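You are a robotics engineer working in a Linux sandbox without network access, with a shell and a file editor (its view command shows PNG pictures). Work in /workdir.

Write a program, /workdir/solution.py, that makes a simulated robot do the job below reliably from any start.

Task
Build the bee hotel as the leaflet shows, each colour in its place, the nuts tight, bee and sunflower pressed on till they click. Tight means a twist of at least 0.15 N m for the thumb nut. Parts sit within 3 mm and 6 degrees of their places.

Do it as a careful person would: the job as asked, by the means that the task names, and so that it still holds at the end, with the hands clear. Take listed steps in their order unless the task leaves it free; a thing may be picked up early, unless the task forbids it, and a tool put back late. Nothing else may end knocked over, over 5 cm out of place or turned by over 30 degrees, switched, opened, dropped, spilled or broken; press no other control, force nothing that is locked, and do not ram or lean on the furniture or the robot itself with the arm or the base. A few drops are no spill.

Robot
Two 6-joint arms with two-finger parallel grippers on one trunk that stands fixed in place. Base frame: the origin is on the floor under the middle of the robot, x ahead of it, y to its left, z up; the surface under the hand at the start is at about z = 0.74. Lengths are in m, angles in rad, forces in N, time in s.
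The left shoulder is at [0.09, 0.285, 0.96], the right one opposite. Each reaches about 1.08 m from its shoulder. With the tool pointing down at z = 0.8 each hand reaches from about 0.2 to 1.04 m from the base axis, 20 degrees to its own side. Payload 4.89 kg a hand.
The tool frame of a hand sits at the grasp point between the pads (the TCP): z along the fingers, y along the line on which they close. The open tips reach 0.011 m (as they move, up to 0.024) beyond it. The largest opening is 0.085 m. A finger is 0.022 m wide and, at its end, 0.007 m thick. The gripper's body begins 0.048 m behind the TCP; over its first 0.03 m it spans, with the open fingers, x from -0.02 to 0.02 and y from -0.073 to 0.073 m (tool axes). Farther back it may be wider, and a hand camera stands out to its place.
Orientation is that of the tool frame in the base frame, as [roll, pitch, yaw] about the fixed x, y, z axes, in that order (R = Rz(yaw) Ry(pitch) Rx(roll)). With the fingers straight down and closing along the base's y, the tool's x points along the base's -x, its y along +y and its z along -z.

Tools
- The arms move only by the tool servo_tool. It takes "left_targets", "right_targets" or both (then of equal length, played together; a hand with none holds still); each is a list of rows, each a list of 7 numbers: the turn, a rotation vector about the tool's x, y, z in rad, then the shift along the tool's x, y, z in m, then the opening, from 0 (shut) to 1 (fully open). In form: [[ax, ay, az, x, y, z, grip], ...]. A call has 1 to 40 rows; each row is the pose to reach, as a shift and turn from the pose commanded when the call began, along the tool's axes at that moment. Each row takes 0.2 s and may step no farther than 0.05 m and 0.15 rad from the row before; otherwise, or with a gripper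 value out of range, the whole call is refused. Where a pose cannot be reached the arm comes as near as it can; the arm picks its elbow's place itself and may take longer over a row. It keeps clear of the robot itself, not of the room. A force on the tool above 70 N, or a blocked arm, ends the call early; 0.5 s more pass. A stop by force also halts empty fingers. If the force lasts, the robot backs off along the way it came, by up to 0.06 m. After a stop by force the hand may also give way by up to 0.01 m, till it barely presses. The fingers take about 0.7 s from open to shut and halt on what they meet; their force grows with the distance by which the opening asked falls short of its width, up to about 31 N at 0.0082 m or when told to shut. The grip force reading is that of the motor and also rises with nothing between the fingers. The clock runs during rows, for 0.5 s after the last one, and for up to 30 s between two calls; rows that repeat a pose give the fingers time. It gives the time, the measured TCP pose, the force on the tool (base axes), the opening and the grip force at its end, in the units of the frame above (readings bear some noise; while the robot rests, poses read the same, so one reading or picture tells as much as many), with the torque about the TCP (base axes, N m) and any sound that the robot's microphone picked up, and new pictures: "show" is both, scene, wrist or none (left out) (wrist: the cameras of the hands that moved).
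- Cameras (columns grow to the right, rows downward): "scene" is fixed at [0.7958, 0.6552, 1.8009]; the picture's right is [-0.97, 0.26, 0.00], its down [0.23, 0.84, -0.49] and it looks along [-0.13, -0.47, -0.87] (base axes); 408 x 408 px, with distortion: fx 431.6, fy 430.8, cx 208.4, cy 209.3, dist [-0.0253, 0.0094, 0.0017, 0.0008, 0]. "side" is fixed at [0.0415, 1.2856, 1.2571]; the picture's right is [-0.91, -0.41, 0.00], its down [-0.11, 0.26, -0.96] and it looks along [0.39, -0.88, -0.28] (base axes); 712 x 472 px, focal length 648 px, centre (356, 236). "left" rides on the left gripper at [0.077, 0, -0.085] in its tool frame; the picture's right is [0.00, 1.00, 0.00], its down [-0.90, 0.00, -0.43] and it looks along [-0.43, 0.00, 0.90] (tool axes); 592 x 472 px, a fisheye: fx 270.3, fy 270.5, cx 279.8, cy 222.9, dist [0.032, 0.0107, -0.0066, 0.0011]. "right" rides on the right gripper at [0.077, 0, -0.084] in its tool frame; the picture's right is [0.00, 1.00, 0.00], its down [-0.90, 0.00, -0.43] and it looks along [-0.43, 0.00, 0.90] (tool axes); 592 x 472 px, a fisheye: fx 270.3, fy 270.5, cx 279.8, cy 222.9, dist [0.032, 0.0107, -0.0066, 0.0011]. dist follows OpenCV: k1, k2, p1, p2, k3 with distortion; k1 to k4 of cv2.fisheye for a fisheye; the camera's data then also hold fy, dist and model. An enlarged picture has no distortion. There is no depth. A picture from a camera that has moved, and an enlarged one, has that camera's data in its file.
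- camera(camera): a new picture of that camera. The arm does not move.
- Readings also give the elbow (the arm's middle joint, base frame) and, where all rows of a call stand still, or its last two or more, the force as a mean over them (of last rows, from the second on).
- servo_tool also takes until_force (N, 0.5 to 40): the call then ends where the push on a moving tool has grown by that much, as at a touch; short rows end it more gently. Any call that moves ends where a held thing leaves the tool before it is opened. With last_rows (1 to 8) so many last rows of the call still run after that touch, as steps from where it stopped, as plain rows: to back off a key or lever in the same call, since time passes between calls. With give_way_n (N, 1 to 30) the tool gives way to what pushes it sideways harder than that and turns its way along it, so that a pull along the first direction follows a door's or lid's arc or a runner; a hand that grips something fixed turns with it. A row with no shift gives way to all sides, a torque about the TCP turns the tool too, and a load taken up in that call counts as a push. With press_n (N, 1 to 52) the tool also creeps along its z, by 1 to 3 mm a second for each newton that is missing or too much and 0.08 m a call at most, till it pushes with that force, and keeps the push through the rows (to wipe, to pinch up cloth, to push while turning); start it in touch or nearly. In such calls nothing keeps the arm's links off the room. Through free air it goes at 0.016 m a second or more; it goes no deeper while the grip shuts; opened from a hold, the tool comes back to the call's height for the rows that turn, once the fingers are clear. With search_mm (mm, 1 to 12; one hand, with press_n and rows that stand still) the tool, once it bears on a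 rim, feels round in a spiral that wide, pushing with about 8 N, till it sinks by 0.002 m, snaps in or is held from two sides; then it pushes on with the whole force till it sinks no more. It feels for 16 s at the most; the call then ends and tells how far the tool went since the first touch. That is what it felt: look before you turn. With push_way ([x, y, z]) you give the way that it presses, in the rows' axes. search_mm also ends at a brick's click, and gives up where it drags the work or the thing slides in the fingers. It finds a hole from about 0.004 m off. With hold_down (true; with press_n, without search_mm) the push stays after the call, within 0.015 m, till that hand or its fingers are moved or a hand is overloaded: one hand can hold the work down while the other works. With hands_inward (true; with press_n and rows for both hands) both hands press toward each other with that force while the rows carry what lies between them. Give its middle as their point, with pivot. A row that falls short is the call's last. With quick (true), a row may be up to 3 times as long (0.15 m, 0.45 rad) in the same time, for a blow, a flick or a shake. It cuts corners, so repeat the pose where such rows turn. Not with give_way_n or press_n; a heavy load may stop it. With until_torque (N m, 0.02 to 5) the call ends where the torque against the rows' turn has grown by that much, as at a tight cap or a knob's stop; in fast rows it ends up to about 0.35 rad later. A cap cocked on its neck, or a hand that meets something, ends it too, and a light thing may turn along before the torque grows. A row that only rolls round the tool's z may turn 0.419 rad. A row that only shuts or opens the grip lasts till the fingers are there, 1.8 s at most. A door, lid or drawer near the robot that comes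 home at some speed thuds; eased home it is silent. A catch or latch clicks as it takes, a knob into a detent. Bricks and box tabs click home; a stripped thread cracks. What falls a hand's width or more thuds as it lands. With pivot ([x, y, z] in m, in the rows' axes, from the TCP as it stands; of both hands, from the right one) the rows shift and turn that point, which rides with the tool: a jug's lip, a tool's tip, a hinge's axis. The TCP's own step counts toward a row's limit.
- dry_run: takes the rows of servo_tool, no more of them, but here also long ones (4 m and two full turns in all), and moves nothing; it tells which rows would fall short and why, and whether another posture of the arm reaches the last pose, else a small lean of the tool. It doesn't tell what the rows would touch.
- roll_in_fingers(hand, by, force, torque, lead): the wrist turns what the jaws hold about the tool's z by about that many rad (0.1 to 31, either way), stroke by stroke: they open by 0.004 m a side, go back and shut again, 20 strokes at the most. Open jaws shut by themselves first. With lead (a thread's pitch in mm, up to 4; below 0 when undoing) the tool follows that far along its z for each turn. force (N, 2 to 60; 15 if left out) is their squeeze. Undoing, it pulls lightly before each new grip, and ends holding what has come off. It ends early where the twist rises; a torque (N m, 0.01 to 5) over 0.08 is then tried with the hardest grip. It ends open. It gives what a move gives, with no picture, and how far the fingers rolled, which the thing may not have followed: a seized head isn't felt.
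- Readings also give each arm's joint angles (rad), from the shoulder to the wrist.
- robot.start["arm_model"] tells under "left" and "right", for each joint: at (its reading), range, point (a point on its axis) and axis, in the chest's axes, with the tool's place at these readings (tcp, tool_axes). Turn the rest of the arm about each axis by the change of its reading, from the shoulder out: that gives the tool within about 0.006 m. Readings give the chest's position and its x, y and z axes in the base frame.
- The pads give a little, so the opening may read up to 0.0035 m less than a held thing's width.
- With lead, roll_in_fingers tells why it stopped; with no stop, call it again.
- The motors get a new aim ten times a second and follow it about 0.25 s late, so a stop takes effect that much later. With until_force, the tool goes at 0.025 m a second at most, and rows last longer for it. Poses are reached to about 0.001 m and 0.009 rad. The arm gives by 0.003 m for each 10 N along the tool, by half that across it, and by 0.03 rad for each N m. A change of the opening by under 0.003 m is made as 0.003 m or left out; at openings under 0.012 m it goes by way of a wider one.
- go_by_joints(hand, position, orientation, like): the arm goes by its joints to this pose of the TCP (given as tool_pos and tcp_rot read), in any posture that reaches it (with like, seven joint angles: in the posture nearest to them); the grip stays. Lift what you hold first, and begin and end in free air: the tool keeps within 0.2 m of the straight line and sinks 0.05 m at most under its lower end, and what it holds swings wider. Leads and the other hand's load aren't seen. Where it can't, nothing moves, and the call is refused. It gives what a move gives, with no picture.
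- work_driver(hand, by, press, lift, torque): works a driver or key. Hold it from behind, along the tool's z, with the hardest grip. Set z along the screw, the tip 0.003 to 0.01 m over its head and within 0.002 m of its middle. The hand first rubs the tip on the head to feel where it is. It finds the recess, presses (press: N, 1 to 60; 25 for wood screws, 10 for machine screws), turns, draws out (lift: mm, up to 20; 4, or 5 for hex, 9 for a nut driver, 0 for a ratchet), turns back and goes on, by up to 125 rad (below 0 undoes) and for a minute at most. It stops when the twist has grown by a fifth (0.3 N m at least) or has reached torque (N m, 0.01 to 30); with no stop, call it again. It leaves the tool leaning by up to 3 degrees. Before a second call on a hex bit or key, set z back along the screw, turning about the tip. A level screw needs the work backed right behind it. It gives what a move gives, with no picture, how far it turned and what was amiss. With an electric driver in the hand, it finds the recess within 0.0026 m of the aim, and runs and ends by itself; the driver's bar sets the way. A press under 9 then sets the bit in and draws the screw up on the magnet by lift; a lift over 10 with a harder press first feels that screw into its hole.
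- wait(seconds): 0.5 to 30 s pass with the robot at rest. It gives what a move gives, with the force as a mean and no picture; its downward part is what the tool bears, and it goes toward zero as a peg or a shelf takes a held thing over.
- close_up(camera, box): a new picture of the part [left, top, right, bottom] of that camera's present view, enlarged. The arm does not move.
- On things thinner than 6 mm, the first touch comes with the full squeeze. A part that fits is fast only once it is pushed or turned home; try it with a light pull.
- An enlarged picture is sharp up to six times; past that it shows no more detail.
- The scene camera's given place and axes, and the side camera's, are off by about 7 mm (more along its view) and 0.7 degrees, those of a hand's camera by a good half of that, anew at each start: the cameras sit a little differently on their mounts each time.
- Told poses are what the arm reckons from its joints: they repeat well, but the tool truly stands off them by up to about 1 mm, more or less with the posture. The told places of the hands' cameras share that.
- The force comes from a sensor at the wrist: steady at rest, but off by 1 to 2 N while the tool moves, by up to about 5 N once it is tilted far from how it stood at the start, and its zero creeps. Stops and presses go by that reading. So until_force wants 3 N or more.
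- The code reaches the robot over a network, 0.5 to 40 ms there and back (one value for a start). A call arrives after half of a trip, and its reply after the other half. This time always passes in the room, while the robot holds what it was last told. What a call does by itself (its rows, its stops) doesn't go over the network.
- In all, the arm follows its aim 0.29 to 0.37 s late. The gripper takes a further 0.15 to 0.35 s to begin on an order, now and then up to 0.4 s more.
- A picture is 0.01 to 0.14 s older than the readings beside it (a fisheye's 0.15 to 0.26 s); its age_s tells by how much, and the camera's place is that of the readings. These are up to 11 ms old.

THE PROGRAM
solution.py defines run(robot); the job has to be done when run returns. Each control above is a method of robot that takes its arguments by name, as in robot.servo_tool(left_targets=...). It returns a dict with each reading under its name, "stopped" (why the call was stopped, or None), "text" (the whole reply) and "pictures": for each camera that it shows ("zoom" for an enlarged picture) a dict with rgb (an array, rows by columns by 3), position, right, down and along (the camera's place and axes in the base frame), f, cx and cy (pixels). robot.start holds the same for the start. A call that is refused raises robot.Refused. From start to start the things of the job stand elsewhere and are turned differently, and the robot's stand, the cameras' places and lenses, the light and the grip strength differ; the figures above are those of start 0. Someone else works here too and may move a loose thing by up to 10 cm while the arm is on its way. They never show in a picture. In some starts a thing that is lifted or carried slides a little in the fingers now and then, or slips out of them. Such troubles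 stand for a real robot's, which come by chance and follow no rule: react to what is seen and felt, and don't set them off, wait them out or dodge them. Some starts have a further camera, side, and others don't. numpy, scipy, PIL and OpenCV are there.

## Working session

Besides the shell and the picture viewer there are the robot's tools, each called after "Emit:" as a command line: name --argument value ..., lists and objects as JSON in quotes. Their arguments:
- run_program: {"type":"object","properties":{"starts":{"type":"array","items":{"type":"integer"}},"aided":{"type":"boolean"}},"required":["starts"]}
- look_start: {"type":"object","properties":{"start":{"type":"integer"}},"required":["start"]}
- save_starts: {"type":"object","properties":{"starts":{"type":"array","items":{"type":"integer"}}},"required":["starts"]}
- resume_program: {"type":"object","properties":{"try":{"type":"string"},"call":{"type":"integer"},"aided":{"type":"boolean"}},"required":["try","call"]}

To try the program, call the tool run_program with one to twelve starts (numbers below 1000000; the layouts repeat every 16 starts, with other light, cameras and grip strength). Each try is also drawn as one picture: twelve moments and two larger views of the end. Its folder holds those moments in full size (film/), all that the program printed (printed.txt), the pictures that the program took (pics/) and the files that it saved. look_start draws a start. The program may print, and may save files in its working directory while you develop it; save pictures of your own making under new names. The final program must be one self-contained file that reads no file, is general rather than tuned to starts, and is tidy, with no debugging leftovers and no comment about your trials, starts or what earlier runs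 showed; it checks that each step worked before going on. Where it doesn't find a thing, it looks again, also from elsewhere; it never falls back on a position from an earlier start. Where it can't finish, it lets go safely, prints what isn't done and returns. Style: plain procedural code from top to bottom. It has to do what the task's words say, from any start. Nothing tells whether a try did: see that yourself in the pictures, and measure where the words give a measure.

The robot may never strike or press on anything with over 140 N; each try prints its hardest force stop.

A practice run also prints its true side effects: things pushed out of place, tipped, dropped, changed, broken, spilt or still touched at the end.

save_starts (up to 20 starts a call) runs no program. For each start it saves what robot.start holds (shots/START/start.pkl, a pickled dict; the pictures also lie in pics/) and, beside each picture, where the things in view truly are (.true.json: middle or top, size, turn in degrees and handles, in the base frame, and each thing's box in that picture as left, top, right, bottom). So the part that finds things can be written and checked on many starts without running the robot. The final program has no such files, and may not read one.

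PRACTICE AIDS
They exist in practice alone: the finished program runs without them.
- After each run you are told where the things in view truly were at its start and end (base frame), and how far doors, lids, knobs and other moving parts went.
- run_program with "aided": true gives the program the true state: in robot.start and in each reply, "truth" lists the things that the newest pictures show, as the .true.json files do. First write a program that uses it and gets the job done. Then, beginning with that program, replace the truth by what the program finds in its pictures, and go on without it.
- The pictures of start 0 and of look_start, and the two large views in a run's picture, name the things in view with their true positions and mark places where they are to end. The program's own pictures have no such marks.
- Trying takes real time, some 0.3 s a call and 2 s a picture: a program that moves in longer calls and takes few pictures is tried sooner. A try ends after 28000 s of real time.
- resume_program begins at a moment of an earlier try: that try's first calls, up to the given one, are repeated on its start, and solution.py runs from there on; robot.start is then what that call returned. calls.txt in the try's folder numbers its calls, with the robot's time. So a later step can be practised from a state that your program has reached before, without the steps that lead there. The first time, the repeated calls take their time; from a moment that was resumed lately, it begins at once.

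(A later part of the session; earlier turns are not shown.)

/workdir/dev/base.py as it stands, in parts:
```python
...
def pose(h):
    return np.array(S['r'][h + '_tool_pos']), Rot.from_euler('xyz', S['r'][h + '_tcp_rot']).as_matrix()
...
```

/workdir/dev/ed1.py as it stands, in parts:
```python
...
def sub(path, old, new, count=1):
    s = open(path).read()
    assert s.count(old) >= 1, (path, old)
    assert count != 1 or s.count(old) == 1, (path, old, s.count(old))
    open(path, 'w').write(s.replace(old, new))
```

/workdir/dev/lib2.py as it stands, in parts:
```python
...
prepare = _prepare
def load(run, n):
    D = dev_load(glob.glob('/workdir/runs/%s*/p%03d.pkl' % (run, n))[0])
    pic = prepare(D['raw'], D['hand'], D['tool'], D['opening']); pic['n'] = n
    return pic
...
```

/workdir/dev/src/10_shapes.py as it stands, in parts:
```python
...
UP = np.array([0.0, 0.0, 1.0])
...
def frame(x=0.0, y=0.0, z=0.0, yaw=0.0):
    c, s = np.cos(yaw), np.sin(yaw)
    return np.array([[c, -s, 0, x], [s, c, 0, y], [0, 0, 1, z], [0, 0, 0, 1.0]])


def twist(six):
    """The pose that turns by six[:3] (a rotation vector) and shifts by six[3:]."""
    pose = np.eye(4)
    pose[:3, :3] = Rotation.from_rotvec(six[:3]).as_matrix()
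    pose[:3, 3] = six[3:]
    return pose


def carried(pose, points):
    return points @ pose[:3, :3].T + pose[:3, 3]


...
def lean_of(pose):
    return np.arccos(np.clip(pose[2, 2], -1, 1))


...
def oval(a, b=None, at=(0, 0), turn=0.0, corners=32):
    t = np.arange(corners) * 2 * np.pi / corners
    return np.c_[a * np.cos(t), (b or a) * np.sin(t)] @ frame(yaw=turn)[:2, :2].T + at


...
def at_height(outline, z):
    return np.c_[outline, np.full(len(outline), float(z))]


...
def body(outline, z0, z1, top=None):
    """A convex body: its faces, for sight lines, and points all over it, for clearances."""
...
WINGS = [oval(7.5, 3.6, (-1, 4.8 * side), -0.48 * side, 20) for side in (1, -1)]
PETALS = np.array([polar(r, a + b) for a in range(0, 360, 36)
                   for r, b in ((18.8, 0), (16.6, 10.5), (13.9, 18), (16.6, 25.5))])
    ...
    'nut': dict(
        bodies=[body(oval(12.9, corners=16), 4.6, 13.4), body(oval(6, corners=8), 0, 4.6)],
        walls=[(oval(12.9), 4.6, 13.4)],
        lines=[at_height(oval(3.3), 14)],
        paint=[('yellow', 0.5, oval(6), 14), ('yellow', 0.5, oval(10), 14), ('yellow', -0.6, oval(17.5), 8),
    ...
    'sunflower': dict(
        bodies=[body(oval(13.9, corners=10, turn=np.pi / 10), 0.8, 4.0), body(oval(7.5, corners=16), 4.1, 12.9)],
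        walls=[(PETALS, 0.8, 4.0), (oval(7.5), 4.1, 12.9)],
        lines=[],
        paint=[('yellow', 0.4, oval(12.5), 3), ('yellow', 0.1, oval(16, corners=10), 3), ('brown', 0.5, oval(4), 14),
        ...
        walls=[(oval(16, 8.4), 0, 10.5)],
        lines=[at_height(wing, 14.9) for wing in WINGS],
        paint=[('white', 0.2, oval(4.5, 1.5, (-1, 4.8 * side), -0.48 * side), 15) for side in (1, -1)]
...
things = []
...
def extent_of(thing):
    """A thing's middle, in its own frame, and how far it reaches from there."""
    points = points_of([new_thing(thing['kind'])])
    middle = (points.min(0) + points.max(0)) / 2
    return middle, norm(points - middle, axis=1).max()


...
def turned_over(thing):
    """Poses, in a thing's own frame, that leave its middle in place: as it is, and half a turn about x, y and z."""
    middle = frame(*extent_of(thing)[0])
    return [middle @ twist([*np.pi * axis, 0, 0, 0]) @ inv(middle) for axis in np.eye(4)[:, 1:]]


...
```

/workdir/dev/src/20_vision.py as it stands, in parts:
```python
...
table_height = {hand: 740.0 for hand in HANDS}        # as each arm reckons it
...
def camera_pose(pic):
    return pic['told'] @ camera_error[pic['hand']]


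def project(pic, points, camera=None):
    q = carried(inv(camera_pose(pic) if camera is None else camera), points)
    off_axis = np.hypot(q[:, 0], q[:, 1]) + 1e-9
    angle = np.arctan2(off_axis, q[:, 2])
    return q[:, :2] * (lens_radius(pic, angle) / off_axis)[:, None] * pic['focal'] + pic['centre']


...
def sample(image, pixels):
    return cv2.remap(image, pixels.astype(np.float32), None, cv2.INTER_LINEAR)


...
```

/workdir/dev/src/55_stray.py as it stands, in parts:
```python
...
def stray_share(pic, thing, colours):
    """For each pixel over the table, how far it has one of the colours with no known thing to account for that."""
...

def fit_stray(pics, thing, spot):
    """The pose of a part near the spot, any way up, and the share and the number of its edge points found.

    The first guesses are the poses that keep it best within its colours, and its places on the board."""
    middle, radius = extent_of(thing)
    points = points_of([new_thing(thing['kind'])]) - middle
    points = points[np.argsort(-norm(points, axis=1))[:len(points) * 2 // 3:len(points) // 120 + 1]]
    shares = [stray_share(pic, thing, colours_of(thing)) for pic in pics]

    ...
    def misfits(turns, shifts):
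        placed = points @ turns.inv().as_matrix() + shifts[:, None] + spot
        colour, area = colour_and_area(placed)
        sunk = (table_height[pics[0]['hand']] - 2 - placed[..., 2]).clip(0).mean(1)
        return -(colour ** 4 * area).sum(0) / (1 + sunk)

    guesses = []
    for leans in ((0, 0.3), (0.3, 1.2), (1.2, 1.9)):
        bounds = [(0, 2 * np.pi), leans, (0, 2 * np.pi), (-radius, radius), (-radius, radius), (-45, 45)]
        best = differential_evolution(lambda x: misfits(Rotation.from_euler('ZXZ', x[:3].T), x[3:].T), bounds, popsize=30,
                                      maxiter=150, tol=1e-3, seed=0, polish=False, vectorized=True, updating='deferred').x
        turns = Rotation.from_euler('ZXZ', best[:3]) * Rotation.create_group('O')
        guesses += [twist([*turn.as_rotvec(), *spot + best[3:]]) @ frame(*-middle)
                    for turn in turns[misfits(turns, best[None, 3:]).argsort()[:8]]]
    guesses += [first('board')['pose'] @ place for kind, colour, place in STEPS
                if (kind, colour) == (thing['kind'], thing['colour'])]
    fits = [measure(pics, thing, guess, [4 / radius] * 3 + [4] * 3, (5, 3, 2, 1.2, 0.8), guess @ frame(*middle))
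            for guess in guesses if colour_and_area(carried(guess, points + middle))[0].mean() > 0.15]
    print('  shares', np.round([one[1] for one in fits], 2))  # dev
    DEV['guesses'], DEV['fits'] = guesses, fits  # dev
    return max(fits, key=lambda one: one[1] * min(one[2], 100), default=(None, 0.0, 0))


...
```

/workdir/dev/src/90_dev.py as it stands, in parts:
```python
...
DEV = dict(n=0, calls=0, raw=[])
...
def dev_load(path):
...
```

View /workdir/pics/c6_a.png

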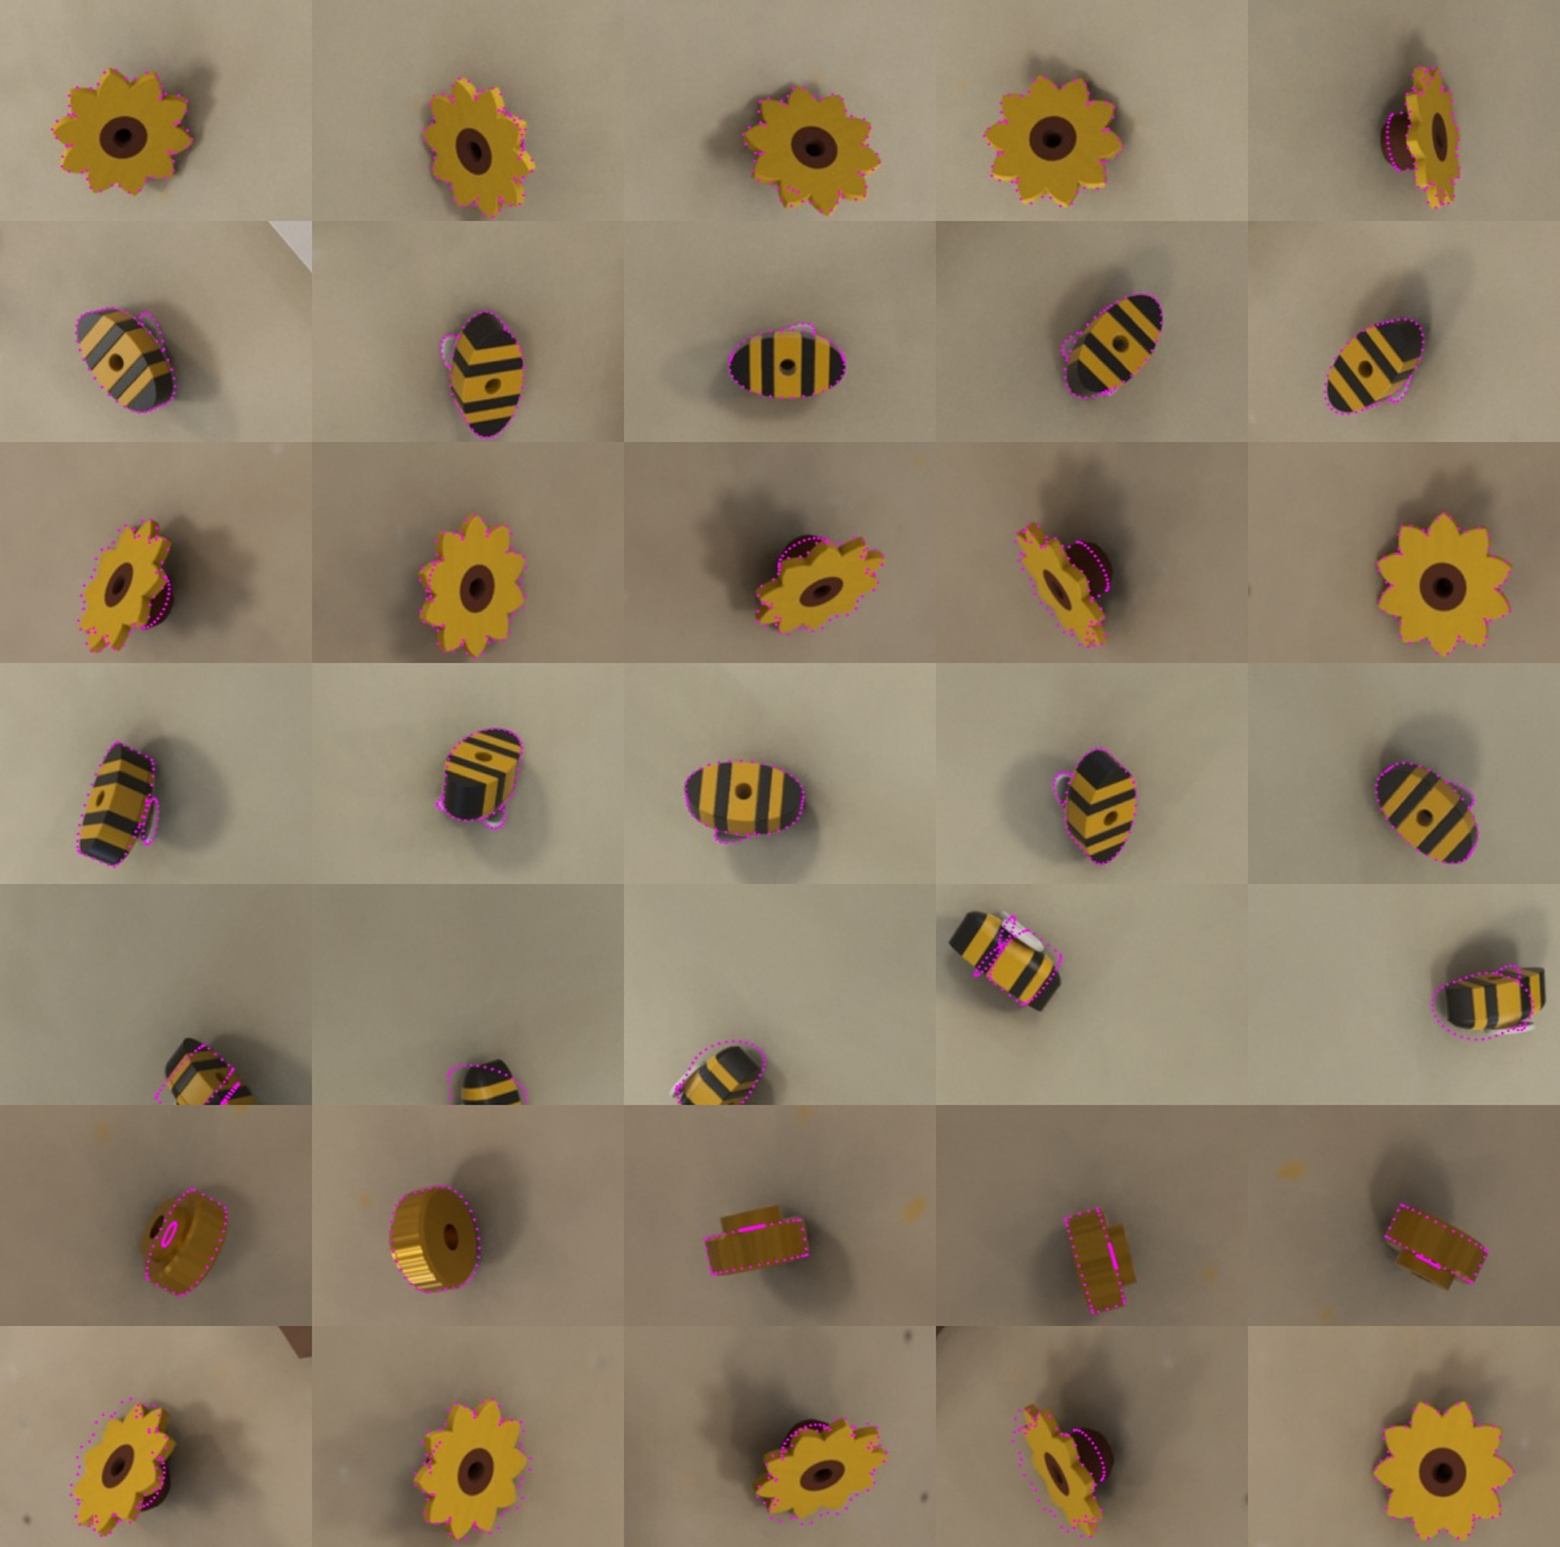

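```bash
cd /workdir; sed -n '/x279 call/,$p' runs/023_start5/log.txt | grep -E "^(Trouble|Stopped|pinch|drag|set down|  examine|  relook|  shut|  lowered|  in hand|    \[call)" | cut -c1-170 | head -40; sed -n '/x066 call/,/x099 call/p' runs/023_start5/log.txt | grep -E "^(Trouble|  shut|  lowered|  in hand)"; cat dev/reg2.py dev/lib2.py dev/ed1.py | head -90
```

```text
  examine sunflower share 0.58 hits 179 middle [ 636.2 -186.3   11.7] lean 2.52 up in part [ 0.14  0.56 -0.82] (x279 call 761)
pinch sunflower right 37.0 cost 40.7 tilt 0.72 after 1.83
  relook share 0.51 hits 41 [-0.67 -2.14  0.  ]
  shut 30.4 32.0 [-2.  -2.7  5.1] [-0.15  0.35  1.28]
Trouble: the fingers missed the sunflower.
  examine sunflower share 0.57 hits 181 middle [ 638.8 -181.3   11.7] lean 2.48 up in part [-0.53 -0.31 -0.79] (x297 call 805)
pinch sunflower left 37.0 cost 56.3 tilt 0.30 after 2.36
  relook share 0.80 hits 43 [-0.5  -1.12  0.  ]
  shut 34.9 33.1 [-0.1  0.8  2.1] [-0.39 -0.06  0.83]
set down sunflower [ 588. -196.  753.]
  in hand share 0.64 hits 28 [1.41 1.27 2.37] [ 0.0019 -0.1153 -0.0056]
  in hand share 0.53 hits 20 [ 5.87  1.04 -2.23] [ 0.0007 -0.3186 -0.0005]
  lowered False [-0.08  0.42  6.29] [-1.5  2.   3.8]
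    [call 817] stopped: stopped in row 4 (left hand): the held thing left the tool; the commanded pose is now the measured one
  lowered True [-0.14 -0.37  0.6 ] [-1.2  1.6  0.3]
Trouble: the sunflower slipped out.
  examine sunflower share 0.77 hits 209 middle [ 616.  -228.7   10.7] lean 3.04 up in part [ 0.09 -0.04 -0.99] (x317 call 857)
pinch sunflower right 37.0 cost 56.8 tilt 0.82 after 2.36
  relook share 0.83 hits 45 [0.13 0.25 0.  ]
  shut 35.9 32.8 [2.4 0.4 1.1] [0.54 0.48 2.27]
Trouble: the sunflower did not come up.
Stopped this step
Trouble: the bee is not where it was.
  examine sunflower share 0.65 hits 204 middle [ 563.4 -255.2   11.5] lean 2.40 up in part [-0.46 -0.5  -0.74] (x337 call 908)
Trouble: the bee is not where it was.
  examine sunflower share 0.65 hits 203 middle [ 563.4 -255.3   11.2] lean 2.40 up in part [-0.61  0.28 -0.74] (x356 call 949)
  examine bee share 0.75 hits 277 middle [429.5 -23.8   8.8] lean 1.45 up in part [-0.17 -0.98  0.12] (x361 call 960)
  shut 38.0 31.8 [-0.6 -0.3  0.7] [ 0.14 -0.33 -0.08]
  in hand share 0.77 hits 37 [ 0.38  0.23 -0.17] [-0.0055 -0.002   0.0095]
  lowered False [-0.19  0.26  4.21] [-3.1 -4.1  1.1]
  lowered True [-0.54  0.22  4.05] [-2.7 -4.   1.7]
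Trouble: something lies on the spot that was free.
  in hand share 0.83 hits 39 [ 0.62 -0.01 -0.7 ] [-0.0047 -0.0378  0.0061]
  lowered False [ 0.01 -0.23  4.51] [-2.9 -3.3  1.1]
  lowered True [-0.19 -0.2   4.4 ] [-2.5 -3.6  1.3]
Trouble: something lies on the spot that was free.
  in hand share 0.88 hits 42 [-0.51  0.06  0.98] [-0.0032  0.016   0.0034]
  lowered False [ 0.09 -0.45  4.45] [-2.6 -3.7  1.5]
  lowered True [-0.01 -0.35  3.95] [-2.  -3.4  1.9]
import sys, re, time
exec(open('/workdir/dev/lib2.py').read())
print = lambda *a, **k: None
os.chdir('/workdir/pics')
for f in sorted(glob.glob('/workdir/runs/%s*/ex*.pkl' % sys.argv[1])):
    E = pickle.load(open(f, 'rb')); run_ = f.split('/')[-2]
    old = [l for l in open(f.rsplit('/', 1)[0] + '/log.txt') if '(x%03d ' % E['ns'][-1] in l]
    if not old or not re.search(sys.argv[2], run_ + old[0]): continue
    pics = [load(run_ + '/..//' + run_, n) if False else None for n in E['ns']]
    pics = []
    for n in E['ns']:
        D = dev_load('/workdir/runs/%s/p%03d.pkl' % (run_, n)); pic = prepare(D['raw'], D['hand'], D['tool'], D['opening']); pic['n'] = n; pics.append(pic)
    thing = things[E['at']]; t0 = time.process_time()
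    if E['spot'][2] > 815 and 'white' in old[0] and abs(E['spot'][1]) > 360: continue
    pose, share, hits = fit_stray(pics, thing, E['spot'])
    o = re.search(r'examine (.*) share (\S+) hits (\d+) middle \[(.*?)\] lean (\S+)', old[0])
    if pose is None: builtins.print(run_, E['ns'][-1], o.group(1), o.group(2), '-> none'); continue
    thing['pose'] = pose; m = middle_of(thing) - [0, 0, table_height['left']]
    builtins.print(run_[4:], E['ns'][-1], o.group(1), o.group(2), '-> %.2f' % share, hits, m.round(1), 'moved %.1f' % norm(m - np.array(o.group(4).split(), float)), 'lean %.2f' % lean_of(pose), 'good %d/%d' % (sum(x[1] > share - .06 for x in DEV['fits']), len(DEV['fits'])), '%.1fs' % (time.process_time() - t0))
    if len(sys.argv) > 3: dev_examined(pics, thing, E['spot'], pose, share, hits)
import glob
for _f in sorted(glob.glob('/workdir/dev/src/[0-9]*.py')): exec(compile(open(_f).read(), _f, 'exec'))
prepare = _prepare
def load(run, n):
    D = dev_load(glob.glob('/workdir/runs/%s*/p%03d.pkl' % (run, n))[0])
    pic = prepare(D['raw'], D['hand'], D['tool'], D['opening']); pic['n'] = n
    return pic
def change_in(axes, a, b):
    c = inv(axes) @ b @ inv(a) @ axes
    return np.r_[Rotation.from_matrix(c[:3, :3]).as_rotvec().round(3), c[:3, 3].round(2)]
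import re
def sub(path, old, new, count=1):
    s = open(path).read()
    assert s.count(old) >= 1, (path, old)
    assert count != 1 or s.count(old) == 1, (path, old, s.count(old))
    open(path, 'w').write(s.replace(old, new))
```

```bash
cd /workdir/dev; cp -r src src_old4; cat > /tmp/e.py <<'E'
exec(open('/workdir/dev/ed1.py').read())
P='/workdir/dev/src/10_shapes.py'
sub(P,"""body(oval(6, corners=8), 0, 4.6)],
        walls=[(oval(12.9), 4.6, 13.4)],
        lines=[at_height(oval(3.3), 14)],""","""body(oval(7, corners=12), 0, 4.6)],
        walls=[(oval(12.9), 4.6, 13.4), (oval(7, corners=16), 0, 4)],
        lines=[at_height(oval(3.3), z) for z in (0, 14)],""")
sub(P,"""body(oval(7.5, corners=16), 4.1, 12.9)],
        walls=[(PETALS, 0.8, 4.0), (oval(7.5), 4.1, 12.9)],
        lines=[],""","""body(oval(7.5, corners=16), 4.1, 12.9)],
        walls=[(PETALS, 0.8, 4.0), (oval(7.5), 4.1, 12.9)],
        lines=[at_height(oval(6.3), 0.4)],""")
sub(P,"""        lines=[at_height(wing, 14.9) for wing in WINGS],""","""        lines=[at_height(wing, 14.9) for wing in WINGS] + [at_height(oval(2.2, corners=12), 0)],""")
E
python3 /tmp/e.py; cat > u1.py <<'E'
import sys
exec(open('/workdir/dev/lib2.py').read())
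print = lambda *a, **k: None
def ex(run_, n):
    E = pickle.load(open('/workdir/runs/%s/ex%03d.pkl' % (run_, n), 'rb')); pics = []
    for k in E['ns']:
        D = dev_load('/workdir/runs/%s/p%03d.pkl' % (run_, k)); pic = prepare(D['raw'], D['hand'], D['tool'], D['opening']); pic['n'] = k; pics.append(pic)
    return pics, things[E['at']], E['spot']
def rect(pic, pose, plane, half=20, s=10):
    u = np.arange(-half, half, 1 / s); A, B = np.meshgrid(u, -u)
    P = plane(A.ravel(), B.ravel())
    px = project(pic, carried(pose, P)).reshape(len(u), len(u), 2)
    im = np.ascontiguousarray(sample(pic['rgb'], px).clip(0, 255).astype(np.uint8)[..., ::-1])
    for k in range(0, 2 * half + 1, 5): cv2.line(im, (k * s, 0), (k * s, 12 if k != half else 30), (0, 0, 255), 1); cv2.line(im, (0, k * s), (12 if k != half else 30, k * s), (0, 0, 255), 1)
    return im
if __name__ == '__main__':
    ims = []
    for run_, n, views in (('023_start2', 72, [(3, 'xy'), (4, 'side')]), ('023_start2', 99, [(2, 'xy')]), ('023_start5', 361, [(0, 'side'), (2, 'side')]), ('023_start2', 45, [(0, 'side'), (2, 'side')]), ('024_start45', 134, [(2, 'xy')])):
        pics, thing, spot = ex(run_, n); pose, share, hits = fit_stray(pics, thing, spot); builtins.print(n, share, hits, lean_of(pose))
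        for k, what in views:
            eye = carried(inv(pose), camera_pose(pics[k])[:3, 3]); d = np.cross(UP, eye); d /= norm(d)
            builtins.print('  eye', (eye / norm(eye)).round(2))
            ims.append(rect(pics[k], pose, (lambda a, b: np.c_[a, b, 0 * a]) if what == 'xy' else (lambda a, b: np.outer(a, d) + np.outer(b, UP))))
    cv2.imwrite('/workdir/pics/c6_a.png', np.vstack([np.hstack(ims[:4]), np.hstack(ims[4:])]))
E
python3 u1.py
```

```text
72 0.9164835164835164 417 2.398768355615669
  eye [-0.35 -0.24 -0.91]
  eye [ 0.3  -0.91 -0.3 ]
99 0.8986928104575164 275 3.1355836145792044
  eye [ 0.01  0.18 -0.98]
361 0.7358024691358025 298 1.4588001480072679
  eye [-0.05 -0.9  -0.43]
  eye [ 0.   -0.91 -0.41]
45 0.8472906403940886 344 1.5692565660322748
  eye [ 0.71 -0.67 -0.21]
  eye [ 0.87  0.07 -0.48]
134 0.8144578313253013 338 3.1245666045109495
  eye [ 0.1  -0.15 -0.98]
```

View /workdir/pics/c6_a.png

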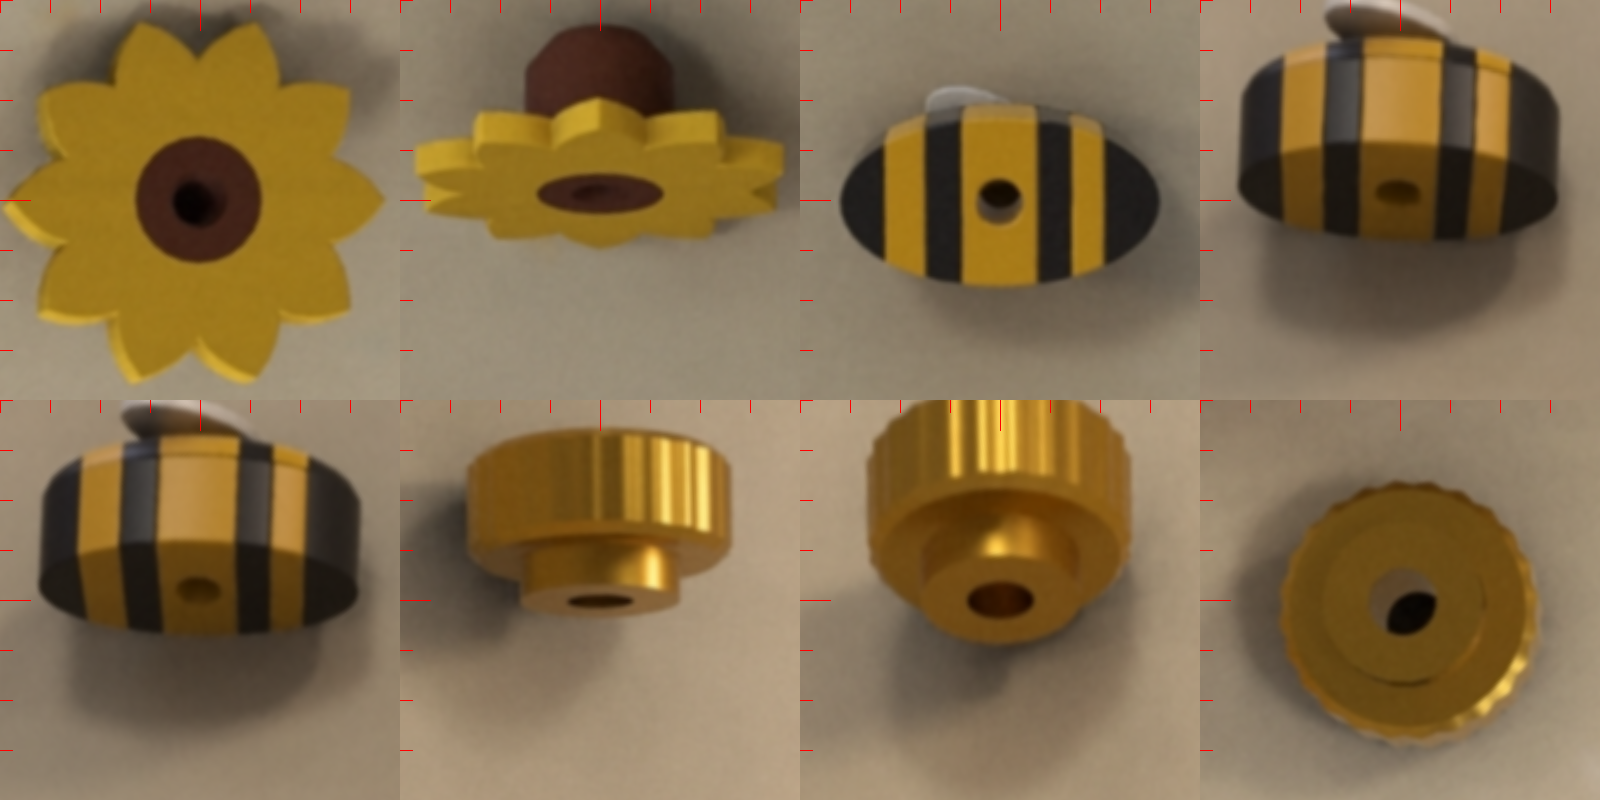

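```bash
cd /workdir/dev; cat > /tmp/e.py <<'E'
exec(open('/workdir/dev/ed1.py').read())
P='/workdir/dev/src/10_shapes.py'
sub(P,"body(oval(7, corners=12), 0, 4.6)]","body(oval(8, corners=16), 0, 4.6)]")
sub(P,"(oval(7, corners=16), 0, 4)]","(oval(8, corners=16), 0, 4.6)]")
sub(P,"at_height(oval(2.2, corners=12), 0)","at_height(oval(2.3, corners=12), 0)")
P='/workdir/dev/src/55_stray.py'
sub(P,"""leans, (0, 2 * np.pi), (-radius, radius), (-radius, radius), (-45, 45)]""","""leans, (0, 2 * np.pi), (-40, 40), (-40, 40), (-45, 45)]""")
sub(P,"""    print('  shares', np.round([one[1] for one in fits], 2))  # dev
""","""    fits = [one for one in fits if carried(one[0], points + middle)[:, 2].min() > table_height[pics[0]['hand']] - 2.5]
    print('  shares', np.round([one[1] for one in fits], 2))  # dev
""")
E
python3 /tmp/e.py; time python3 reg2.py '02[34]' 'nut|bee|sunflower' | cut -c1-140
```

```text
start2 45 nut 0.95 -> 0.95 379 [540.4 255.8  13. ] moved 0.0 lean 1.57 good 8/23 4.8s
start2 52 nut 0.99 -> 0.99 345 [502.6 249.5   6.9] moved 0.1 lean 0.01 good 4/12 4.8s
start2 72 sunflower 0.86 -> 0.92 418 [ 492.4 -157.5   10.1] moved 0.2 lean 2.40 good 4/24 4.6s
start2 79 sunflower 0.92 -> 0.92 412 [471.   96.6   5.7] moved 0.0 lean 0.00 good 6/8 6.1s
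start2 99 bee 0.93 -> 0.89 273 [ 719.5 -175.3   10.1] moved 0.2 lean 3.14 good 2/21 7.4s
start5 45 nut 0.96 -> 0.96 336 [551.5 -90.1   7.1] moved 0.0 lean 0.02 good 4/13 5.3s
start5 66 sunflower 0.62 -> 0.87 418 [ 588.4 -223.9   10.3] moved 0.8 lean 2.39 good 3/22 11.0s
start5 99 sunflower 0.92 -> 0.92 400 [ 505.7 -203.2    6.5] moved 0.1 lean 0.00 good 8/13 9.3s
start5 118 bee 0.90 -> 0.93 308 [420.3 134.6  11.5] moved 0.3 lean 2.38 good 1/17 6.1s
start5 151 bee 0.60 -> 0.82 339 [428.5 -24.3   9.1] moved 5.6 lean 1.56 good 2/24 6.0s
start5 190 nut 0.72 -> 0.51 199 [ 451.7 -348.    12.6] moved 4.4 lean 1.32 good 9/22 5.9s
start5 197 nut 0.90 -> 0.90 395 [ 417.3 -299.9    7.9] moved 0.1 lean 3.13 good 4/10 6.3s
start5 204 nut 0.87 -> 0.64 222 [ 420.6 -264.9    7.6] moved 1.7 lean 0.20 good 4/4 4.5s
start5 211 nut 0.88 -> 0.89 390 [ 455.4 -306.2    8.1] moved 0.1 lean 3.14 good 1/1 4.2s
start5 218 nut 0.85 -> 0.88 385 [ 439.7 -311.8    8.2] moved 0.1 lean 3.13 good 4/8 4.6s
start5 225 nut 0.84 -> 0.88 385 [ 444.8 -290.4    8. ] moved 0.2 lean 3.13 good 6/6 6.6s
start5 232 nut 0.84 -> 0.89 383 [ 408.9 -285.4    8. ] moved 0.1 lean 3.12 good 6/14 4.4s
start5 239 nut 0.81 -> 0.88 385 [ 417.9 -286.4    7.9] moved 0.2 lean 3.13 good 5/9 4.3s
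start5 246 nut 0.86 -> 0.88 388 [ 448.9 -307.2    7.9] moved 0.1 lean 3.13 good 6/10 4.4s
start5 253 nut 0.87 -> 0.89 386 [ 409.4 -291.8    8.1] moved 0.1 lean 3.13 good 2/10 5.3s
start5 260 nut 0.84 -> 0.89 392 [ 429.6 -281.8    7.9] moved 0.1 lean 3.14 good 4/8 4.7s
start5 279 sunflower 0.58 -> 0.77 361 [ 635.8 -187.5   10.6] moved 1.7 lean 2.43 good 2/24 4.9s
start5 297 sunflower 0.57 -> 0.88 421 [ 638.2 -182.6   10.3] moved 2.0 lean 2.43 good 1/24 5.5s
start5 317 sunflower 0.77 -> 0.91 396 [ 615.7 -228.7    9.4] moved 1.4 lean 3.14 good 5/24 6.6s
start5 337 sunflower 0.65 -> 0.86 409 [ 563.3 -256.2   10.3] moved 1.6 lean 2.40 good 3/22 6.8s
start5 356 sunflower 0.65 -> 0.85 402 [ 563.3 -256.3   10. ] moved 1.5 lean 2.40 good 4/24 4.5s
start5 361 bee 0.75 -> 0.74 299 [429.4 -23.7   9.1] moved 0.4 lean 1.46 good 4/18 4.3s
start45 134 nut 0.90 -> 0.91 376 [ 700.1 -146.9    8.1] moved 0.3 lean 3.13 good 4/12 4.7s
start45 154 nut 0.92 -> 0.89 369 [ 700.7 -147.4    8.3] moved 0.2 lean 3.13 good 4/12 4.6s
start45 161 nut 0.82 -> 0.88 389 [ 604.1 -160.2    8.2] moved 0.1 lean 3.13 good 4/8 4.9s
start45 168 nut 0.77 -> 0.87 383 [ 615.4 -154.3    8. ] moved 0.4 lean 3.12 good 4/8 5.9s
start45 175 nut 0.90 -> 0.86 377 [601.6  42.4   7.5] moved 0.2 lean 3.14 good 7/11 7.6s
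start45 182 nut 0.77 -> 0.74 255 [ 611.9 -158.8    7.3] moved 2.0 lean 0.24 good 4/4 6.9s
start45 189 nut 0.89 -> 0.87 382 [612.5  22.4   7.7] moved 0.1 lean 3.14 good 4/8 7.1s
start45 209 nut 0.79 -> 0.89 393 [618.4  84.5   7.5] moved 1.6 lean 3.13 good 4/13 7.3s
start45 228 nut 0.94 -> 0.72 248 [618.9  84.4   7.2] moved 0.8 lean 0.07 good 4/4 7.0s
start45 235 nut 0.78 -> 0.90 395 [ 599.4 -142.2    8.4] moved 4.6 lean 3.12 good 7/11 7.1s
start45 261 nut 0.76 -> 0.69 255 [728.2 -64.3  91.6] moved 2.1 lean 0.63 good 4/25 7.4s
start45 280 nut 0.71 -> 0.73 269 [728.2 -64.4  91.3] moved 0.6 lean 0.62 good 4/25 7.7s
start45 287 nut 0.89 -> 0.69 236 [605.2  49.7   7. ] moved 1.4 lean 0.16 good 4/4 7.3s
start45 294 nut 0.75 -> 0.87 384 [ 609.8 -156.7    8.1] moved 0.3 lean 3.13 good 1/9 7.5s
start46 134 nut 0.97 -> 0.99 345 [561.2  -7.2   7.3] moved 0.1 lean 0.02 good 8/16 6.8s
real	4m27.549s
user	4m26.531s
sys	0m0.963s
```

```bash
cd /workdir/dev; cat > u2.py <<'E'
__name__='x'
exec(open('/workdir/dev/u1.py').read())
for run_, n in (('023_start5', 190), ('023_start5', 204), ('024_start45', 228), ('024_start45', 261)):
    pics, thing, spot = ex(run_, n); pose, share, hits = fit_stray(pics, thing, spot)
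    mid = extent_of(thing)[0]
    builtins.print(n, 'spot', spot.round())
    builtins.print('  guesses', [(carried(g, mid) - [0, 0, table_height['left']]).round().tolist() + [round(lean_of(g), 2)] for g in DEV['guesses'][::4]])
    builtins.print('  fits', [(round(f[1], 2), round(lean_of(f[0]), 1)) for f in DEV['fits']])
    if n == 190: cv2.imwrite('/workdir/pics/c6_a.png', np.hstack([cv2.resize(np.vstack([p['rgb'][..., ::-1], np.dstack([255 * stray_share(p, thing, ['yellow'])] * 3)]), (300, 600)) for p in pics]))
E
python3 u2.py
```

```text
190 spot [ 451. -350.  747.]
  guesses [[452.0, -347.0, 10.0, np.float64(0.29)], [452.0, -347.0, 10.0, np.float64(1.81)], [454.0, -350.0, 10.0, np.float64(1.08)], [454.0, -350.0, 10.0, np.float64(0.75)], [455.0, -348.0, 12.0, np.float64(1.52)], [455.0, -348.0, 12.0, np.float64(1.52)], [781.0, -96.0, 88.0, np.float64(0.0)]]
  fits [(0.43, np.float64(0.6)), (0.44, np.float64(0.6)), (0.5, np.float64(1.3)), (0.42, np.float64(0.6)), (0.5, np.float64(1.3)), (0.51, np.float64(1.3)), (0.47, np.float64(1.0)), (0.47, np.float64(1.0)), (0.49, np.float64(1.0)), (0.48, np.float64(1.0)), (0.42, np.float64(0.9)), (0.4, np.float64(0.9)), (0.47, np.float64(1.8)), (0.47, np.float64(1.8)), (0.4, np.float64(1.5)), (0.4, np.float64(1.6)), (0.39, np.float64(1.5)), (0.39, np.float64(2.0)), (0.41, np.float64(1.6)), (0.4, np.float64(1.2)), (0.38, np.float64(2.0)), (0.4, np.float64(2.0))]
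204 spot [ 418. -275.  760.]
  guesses [[421.0, -266.0, 6.0, np.float64(0.26)], [421.0, -266.0, 6.0, np.float64(1.58)], [421.0, -264.0, 8.0, np.float64(0.8)], [421.0, -264.0, 8.0, np.float64(0.8)], [420.0, -266.0, 10.0, np.float64(1.23)], [420.0, -266.0, 10.0, np.float64(1.23)], [781.0, -96.0, 88.0, np.float64(0.0)]]
  fits [(0.64, np.float64(0.2)), (0.64, np.float64(0.2)), (0.63, np.float64(0.2)), (0.64, np.float64(0.2))]
228 spot [618.  83. 747.]
  guesses [[621.0, 84.0, 5.0, np.float64(0.29)], [621.0, 84.0, 5.0, np.float64(1.55)], [620.0, 86.0, 8.0, np.float64(0.88)], [620.0, 86.0, 8.0, np.float64(0.88)], [619.0, 84.0, 8.0, np.float64(1.35)], [619.0, 84.0, 8.0, np.float64(1.35)], [730.0, -72.0, 88.0, np.float64(0.0)]]
  fits [(0.71, np.float64(0.1)), (0.71, np.float64(0.1)), (0.7, np.float64(0.1)), (0.72, np.float64(0.1))]
261 spot [732. -64. 819.]
  guesses [[729.0, -61.0, 91.0, np.float64(0.3)], [729.0, -61.0, 91.0, np.float64(1.6)], [727.0, -63.0, 91.0, np.float64(0.9)], [727.0, -63.0, 91.0, np.float64(2.28)], [728.0, -61.0, 92.0, np.float64(1.9)], [728.0, -61.0, 92.0, np.float64(1.48)], [730.0, -71.0, 87.0, np.float64(0.0)]]
  fits [(0.6, np.float64(0.8)), (0.6, np.float64(1.2)), (0.51, np.float64(1.5)), (0.58, np.float64(1.2)), (0.52, np.float64(1.5)), (0.6, np.float64(0.7)), (0.59, np.float64(1.2)), (0.52, np.float64(1.5)), (0.65, np.float64(0.6)), (0.68, np.float64(0.6)), (0.69, np.float64(0.6)), (0.69, np.float64(0.6)), (0.58, np.float64(2.3)), (0.58, np.float64(2.2)), (0.52, np.float64(1.0)), (0.58, np.float64(2.3)), (0.42, np.float64(2.0)), (0.42, np.float64(2.0)), (0.41, np.float64(2.0)), (0.43, np.float64(2.0)), (0.51, np.float64(1.5)), (0.53, np.float64(1.5)), (0.55, np.float64(1.7)), (0.52, np.float64(1.7)), (0.44, np.float64(0.5))][ WARN:0@9.046] global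 loadsave.cpp:1063 imwrite_ Unsupported depth image for selected encoder is fallbacked to CV_8U.
```

View /workdir/pics/c6_a.png

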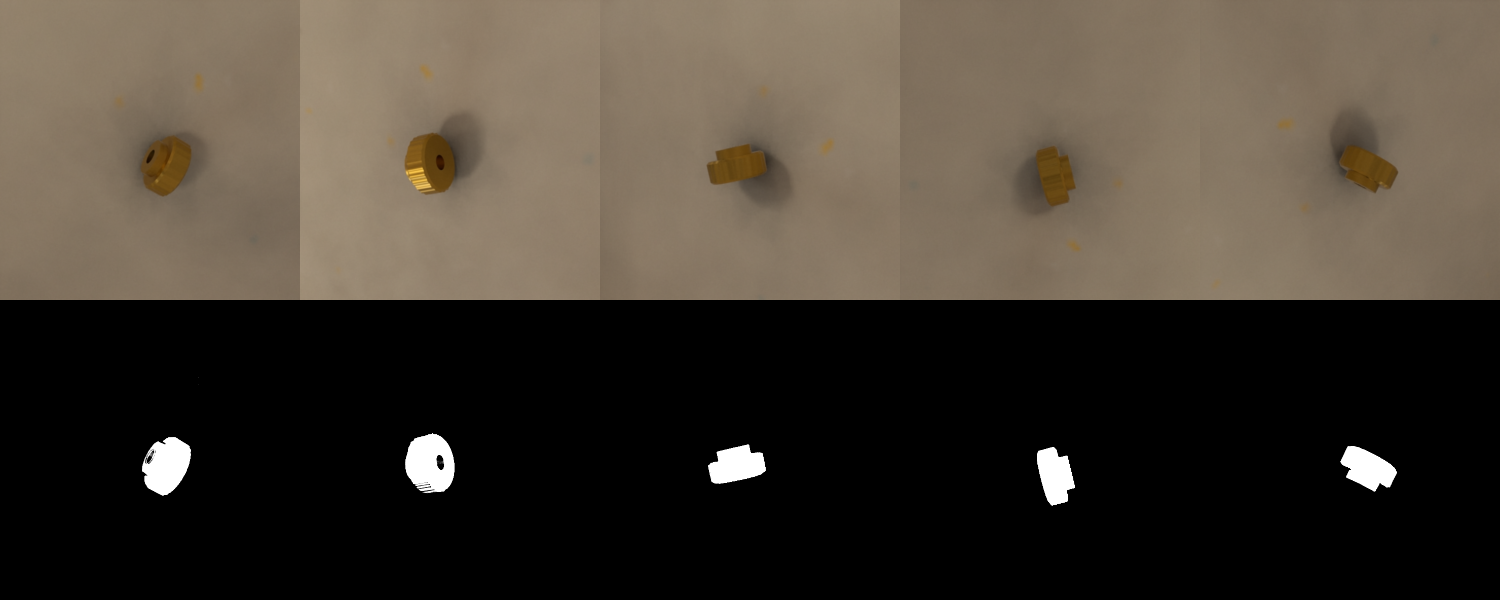

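```bash
cd /workdir/dev; cat > /tmp/e.py <<'E'
exec(open('/workdir/dev/ed1.py').read())
P='/workdir/dev/src/55_stray.py'
sub(P,"""        turns = Rotation.from_euler('ZXZ', best[:3]) * Rotation.create_group('O')
        guesses += [twist([*turn.as_rotvec(), *spot + best[3:]]) @ frame(*-middle)
                    for turn in turns[misfits(turns, best[None, 3:]).argsort()[:8]]]
""","""        turns = Rotation.from_euler('ZXZ', best[:3]) * Rotation.create_group('O')
        starts = np.tile(np.c_[turns.as_rotvec(), np.tile(best[3:], (len(turns), 1))], (2, 1))
        ends, values = climb(lambda x: misfits(Rotation.from_rotvec(x[:, :3]), x[:, 3:]), starts, [5 / radius] * 3 + [2] * 3)
        poses = [twist([*end[:3], *spot + end[3:]]) @ frame(*-middle) for end in ends[values.argsort()]]
        other = next((pose for pose in poses if abs(pose[:3, 2] @ poses[0][:3, 2]) < 0.9), poses[1])
        guesses += [pose @ flip for pose in (poses[0], other) for flip in turned_over(thing)]
""")
sub(P,"""def fit_stray(""",'''def climb(misfits, starts, steps):
    """Improves each of the starts by itself, in random steps that get smaller."""
    chance, best, values = np.random.default_rng(0), starts.copy(), misfits(starts)
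    for size in np.geomspace(1, 0.1, 100):
        tried = best + size * np.array(steps) * chance.standard_normal(best.shape)
        new = misfits(tried)
        best[new < values], values = tried[new < values], np.minimum(new, values)
    return best, values


def fit_stray(''')
E
python3 /tmp/e.py; (OMP_NUM_THREADS=1 python3 reg2.py '02[34]' 'nut|bee|sunflower' > /tmp/r1.txt &  OMP_NUM_THREADS=1 timeout 560 python3 reg2.py '02[234]' 'cane|slat|rim' > /tmp/r2.txt; wait); cut -c1-120 /tmp/r1.txt | sed 's/\[.*\]//'; wc -l /tmp/r2.txt
```

```text
start2 45 nut 0.95 -> 0.95 381  moved 0.0 lean 1.56 good 8/22 5.2s
start2 52 nut 0.99 -> 0.99 345  moved 0.1 lean 0.01 good 2/13 7.8s
start2 72 sunflower 0.86 -> 0.91 416  moved 0.2 lean 2.40 good 8/17 7.3s
start2 79 sunflower 0.92 -> 0.92 412  moved 0.0 lean 0.00 good 6/16 8.4s
start2 99 bee 0.93 -> 0.89 273  moved 0.2 lean 3.14 good 3/17 10.4s
start5 45 nut 0.96 -> 0.46 192  moved 7.4 lean 1.67 good 8/8 11.2s
start5 66 sunflower 0.62 -> 0.87 420  moved 0.8 lean 2.39 good 6/18 10.1s
start5 99 sunflower 0.92 -> 0.93 401  moved 0.1 lean 0.00 good 10/19 9.9s
start5 118 bee 0.90 -> 0.93 308  moved 0.3 lean 2.38 good 2/15 10.8s
start5 151 bee 0.60 -> 0.86 341  moved 5.6 lean 1.58 good 3/24 8.2s
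start5 190 nut 0.72 -> 0.86 407  moved 4.7 lean 1.58 good 5/22 8.6s
start5 197 nut 0.90 -> 0.89 393  moved 0.0 lean 3.13 good 6/12 8.8s
start5 204 nut 0.87 -> 0.88 387  moved 0.2 lean 3.13 good 2/6 8.4s
start5 211 nut 0.88 -> 0.89 392  moved 0.1 lean 3.14 good 4/11 8.4s
start5 218 nut 0.85 -> 0.88 382  moved 0.1 lean 3.12 good 2/6 10.3s
start5 225 nut 0.84 -> 0.87 383  moved 0.2 lean 3.13 good 2/8 8.5s
start5 232 nut 0.84 -> 0.88 380  moved 0.1 lean 3.12 good 8/16 8.8s
start5 239 nut 0.81 -> 0.88 388  moved 0.2 lean 3.13 good 6/15 10.2s
start5 246 nut 0.86 -> 0.88 386  moved 0.1 lean 3.14 good 4/10 9.7s
start5 253 nut 0.87 -> 0.89 386  moved 0.1 lean 3.13 good 10/20 10.1s
start5 260 nut 0.84 -> 0.89 391  moved 0.1 lean 3.14 good 2/6 9.4s
start5 279 sunflower 0.58 -> 0.87 415  moved 1.8 lean 2.42 good 8/20 11.5s
start5 297 sunflower 0.57 -> 0.89 422  moved 2.0 lean 2.43 good 7/19 10.0s
start5 317 sunflower 0.77 -> 0.91 394  moved 1.4 lean 3.14 good 2/22 10.1s
start5 337 sunflower 0.65 -> 0.86 410  moved 1.6 lean 2.40 good 10/22 9.9s
start5 356 sunflower 0.65 -> 0.85 404  moved 1.5 lean 2.40 good 8/14 9.9s
start5 361 bee 0.75 -> 0.81 316  moved 0.7 lean 1.58 good 1/18 9.0s
start45 134 nut 0.90 -> 0.91 376  moved 0.3 lean 3.13 good 4/8 9.9s
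start45 154 nut 0.92 -> 0.89 369  moved 0.2 lean 3.13 good 6/10 9.7s
start45 161 nut 0.82 -> 0.88 386  moved 0.1 lean 3.12 good 6/11 10.2s
start45 168 nut 0.77 -> 0.88 385  moved 0.4 lean 3.12 good 4/10 9.2s
start45 175 nut 0.90 -> 0.85 376  moved 0.1 lean 3.14 good 4/10 10.3s
start45 182 nut 0.77 -> 0.87 383  moved 0.3 lean 3.12 good 4/8 9.6s
start45 189 nut 0.89 -> 0.87 382  moved 0.1 lean 3.14 good 2/4 10.4s
start45 209 nut 0.79 -> 0.89 391  moved 1.6 lean 3.13 good 6/15 10.5s
start45 228 nut 0.94 -> 0.90 394  moved 0.1 lean 3.13 good 4/12 9.1s
start45 235 nut 0.78 -> 0.89 390  moved 4.6 lean 3.12 good 2/4 9.3s
start45 261 nut 0.76 -> 0.93 397  moved 2.7 lean 2.59 good 6/25 9.3s
start45 280 nut 0.71 -> 0.92 392  moved 4.6 lean 2.59 good 6/25 9.8s
start45 287 nut 0.89 -> 0.89 392  moved 0.4 lean 3.13 good 8/16 8.5s
start45 294 nut 0.75 -> 0.88 385  moved 0.3 lean 3.12 good 10/20 8.4s
start46 134 nut 0.97 -> 0.46 184  moved 10.0 lean 1.33 good 3/4 7.4s
38 /tmp/r2.txt
```

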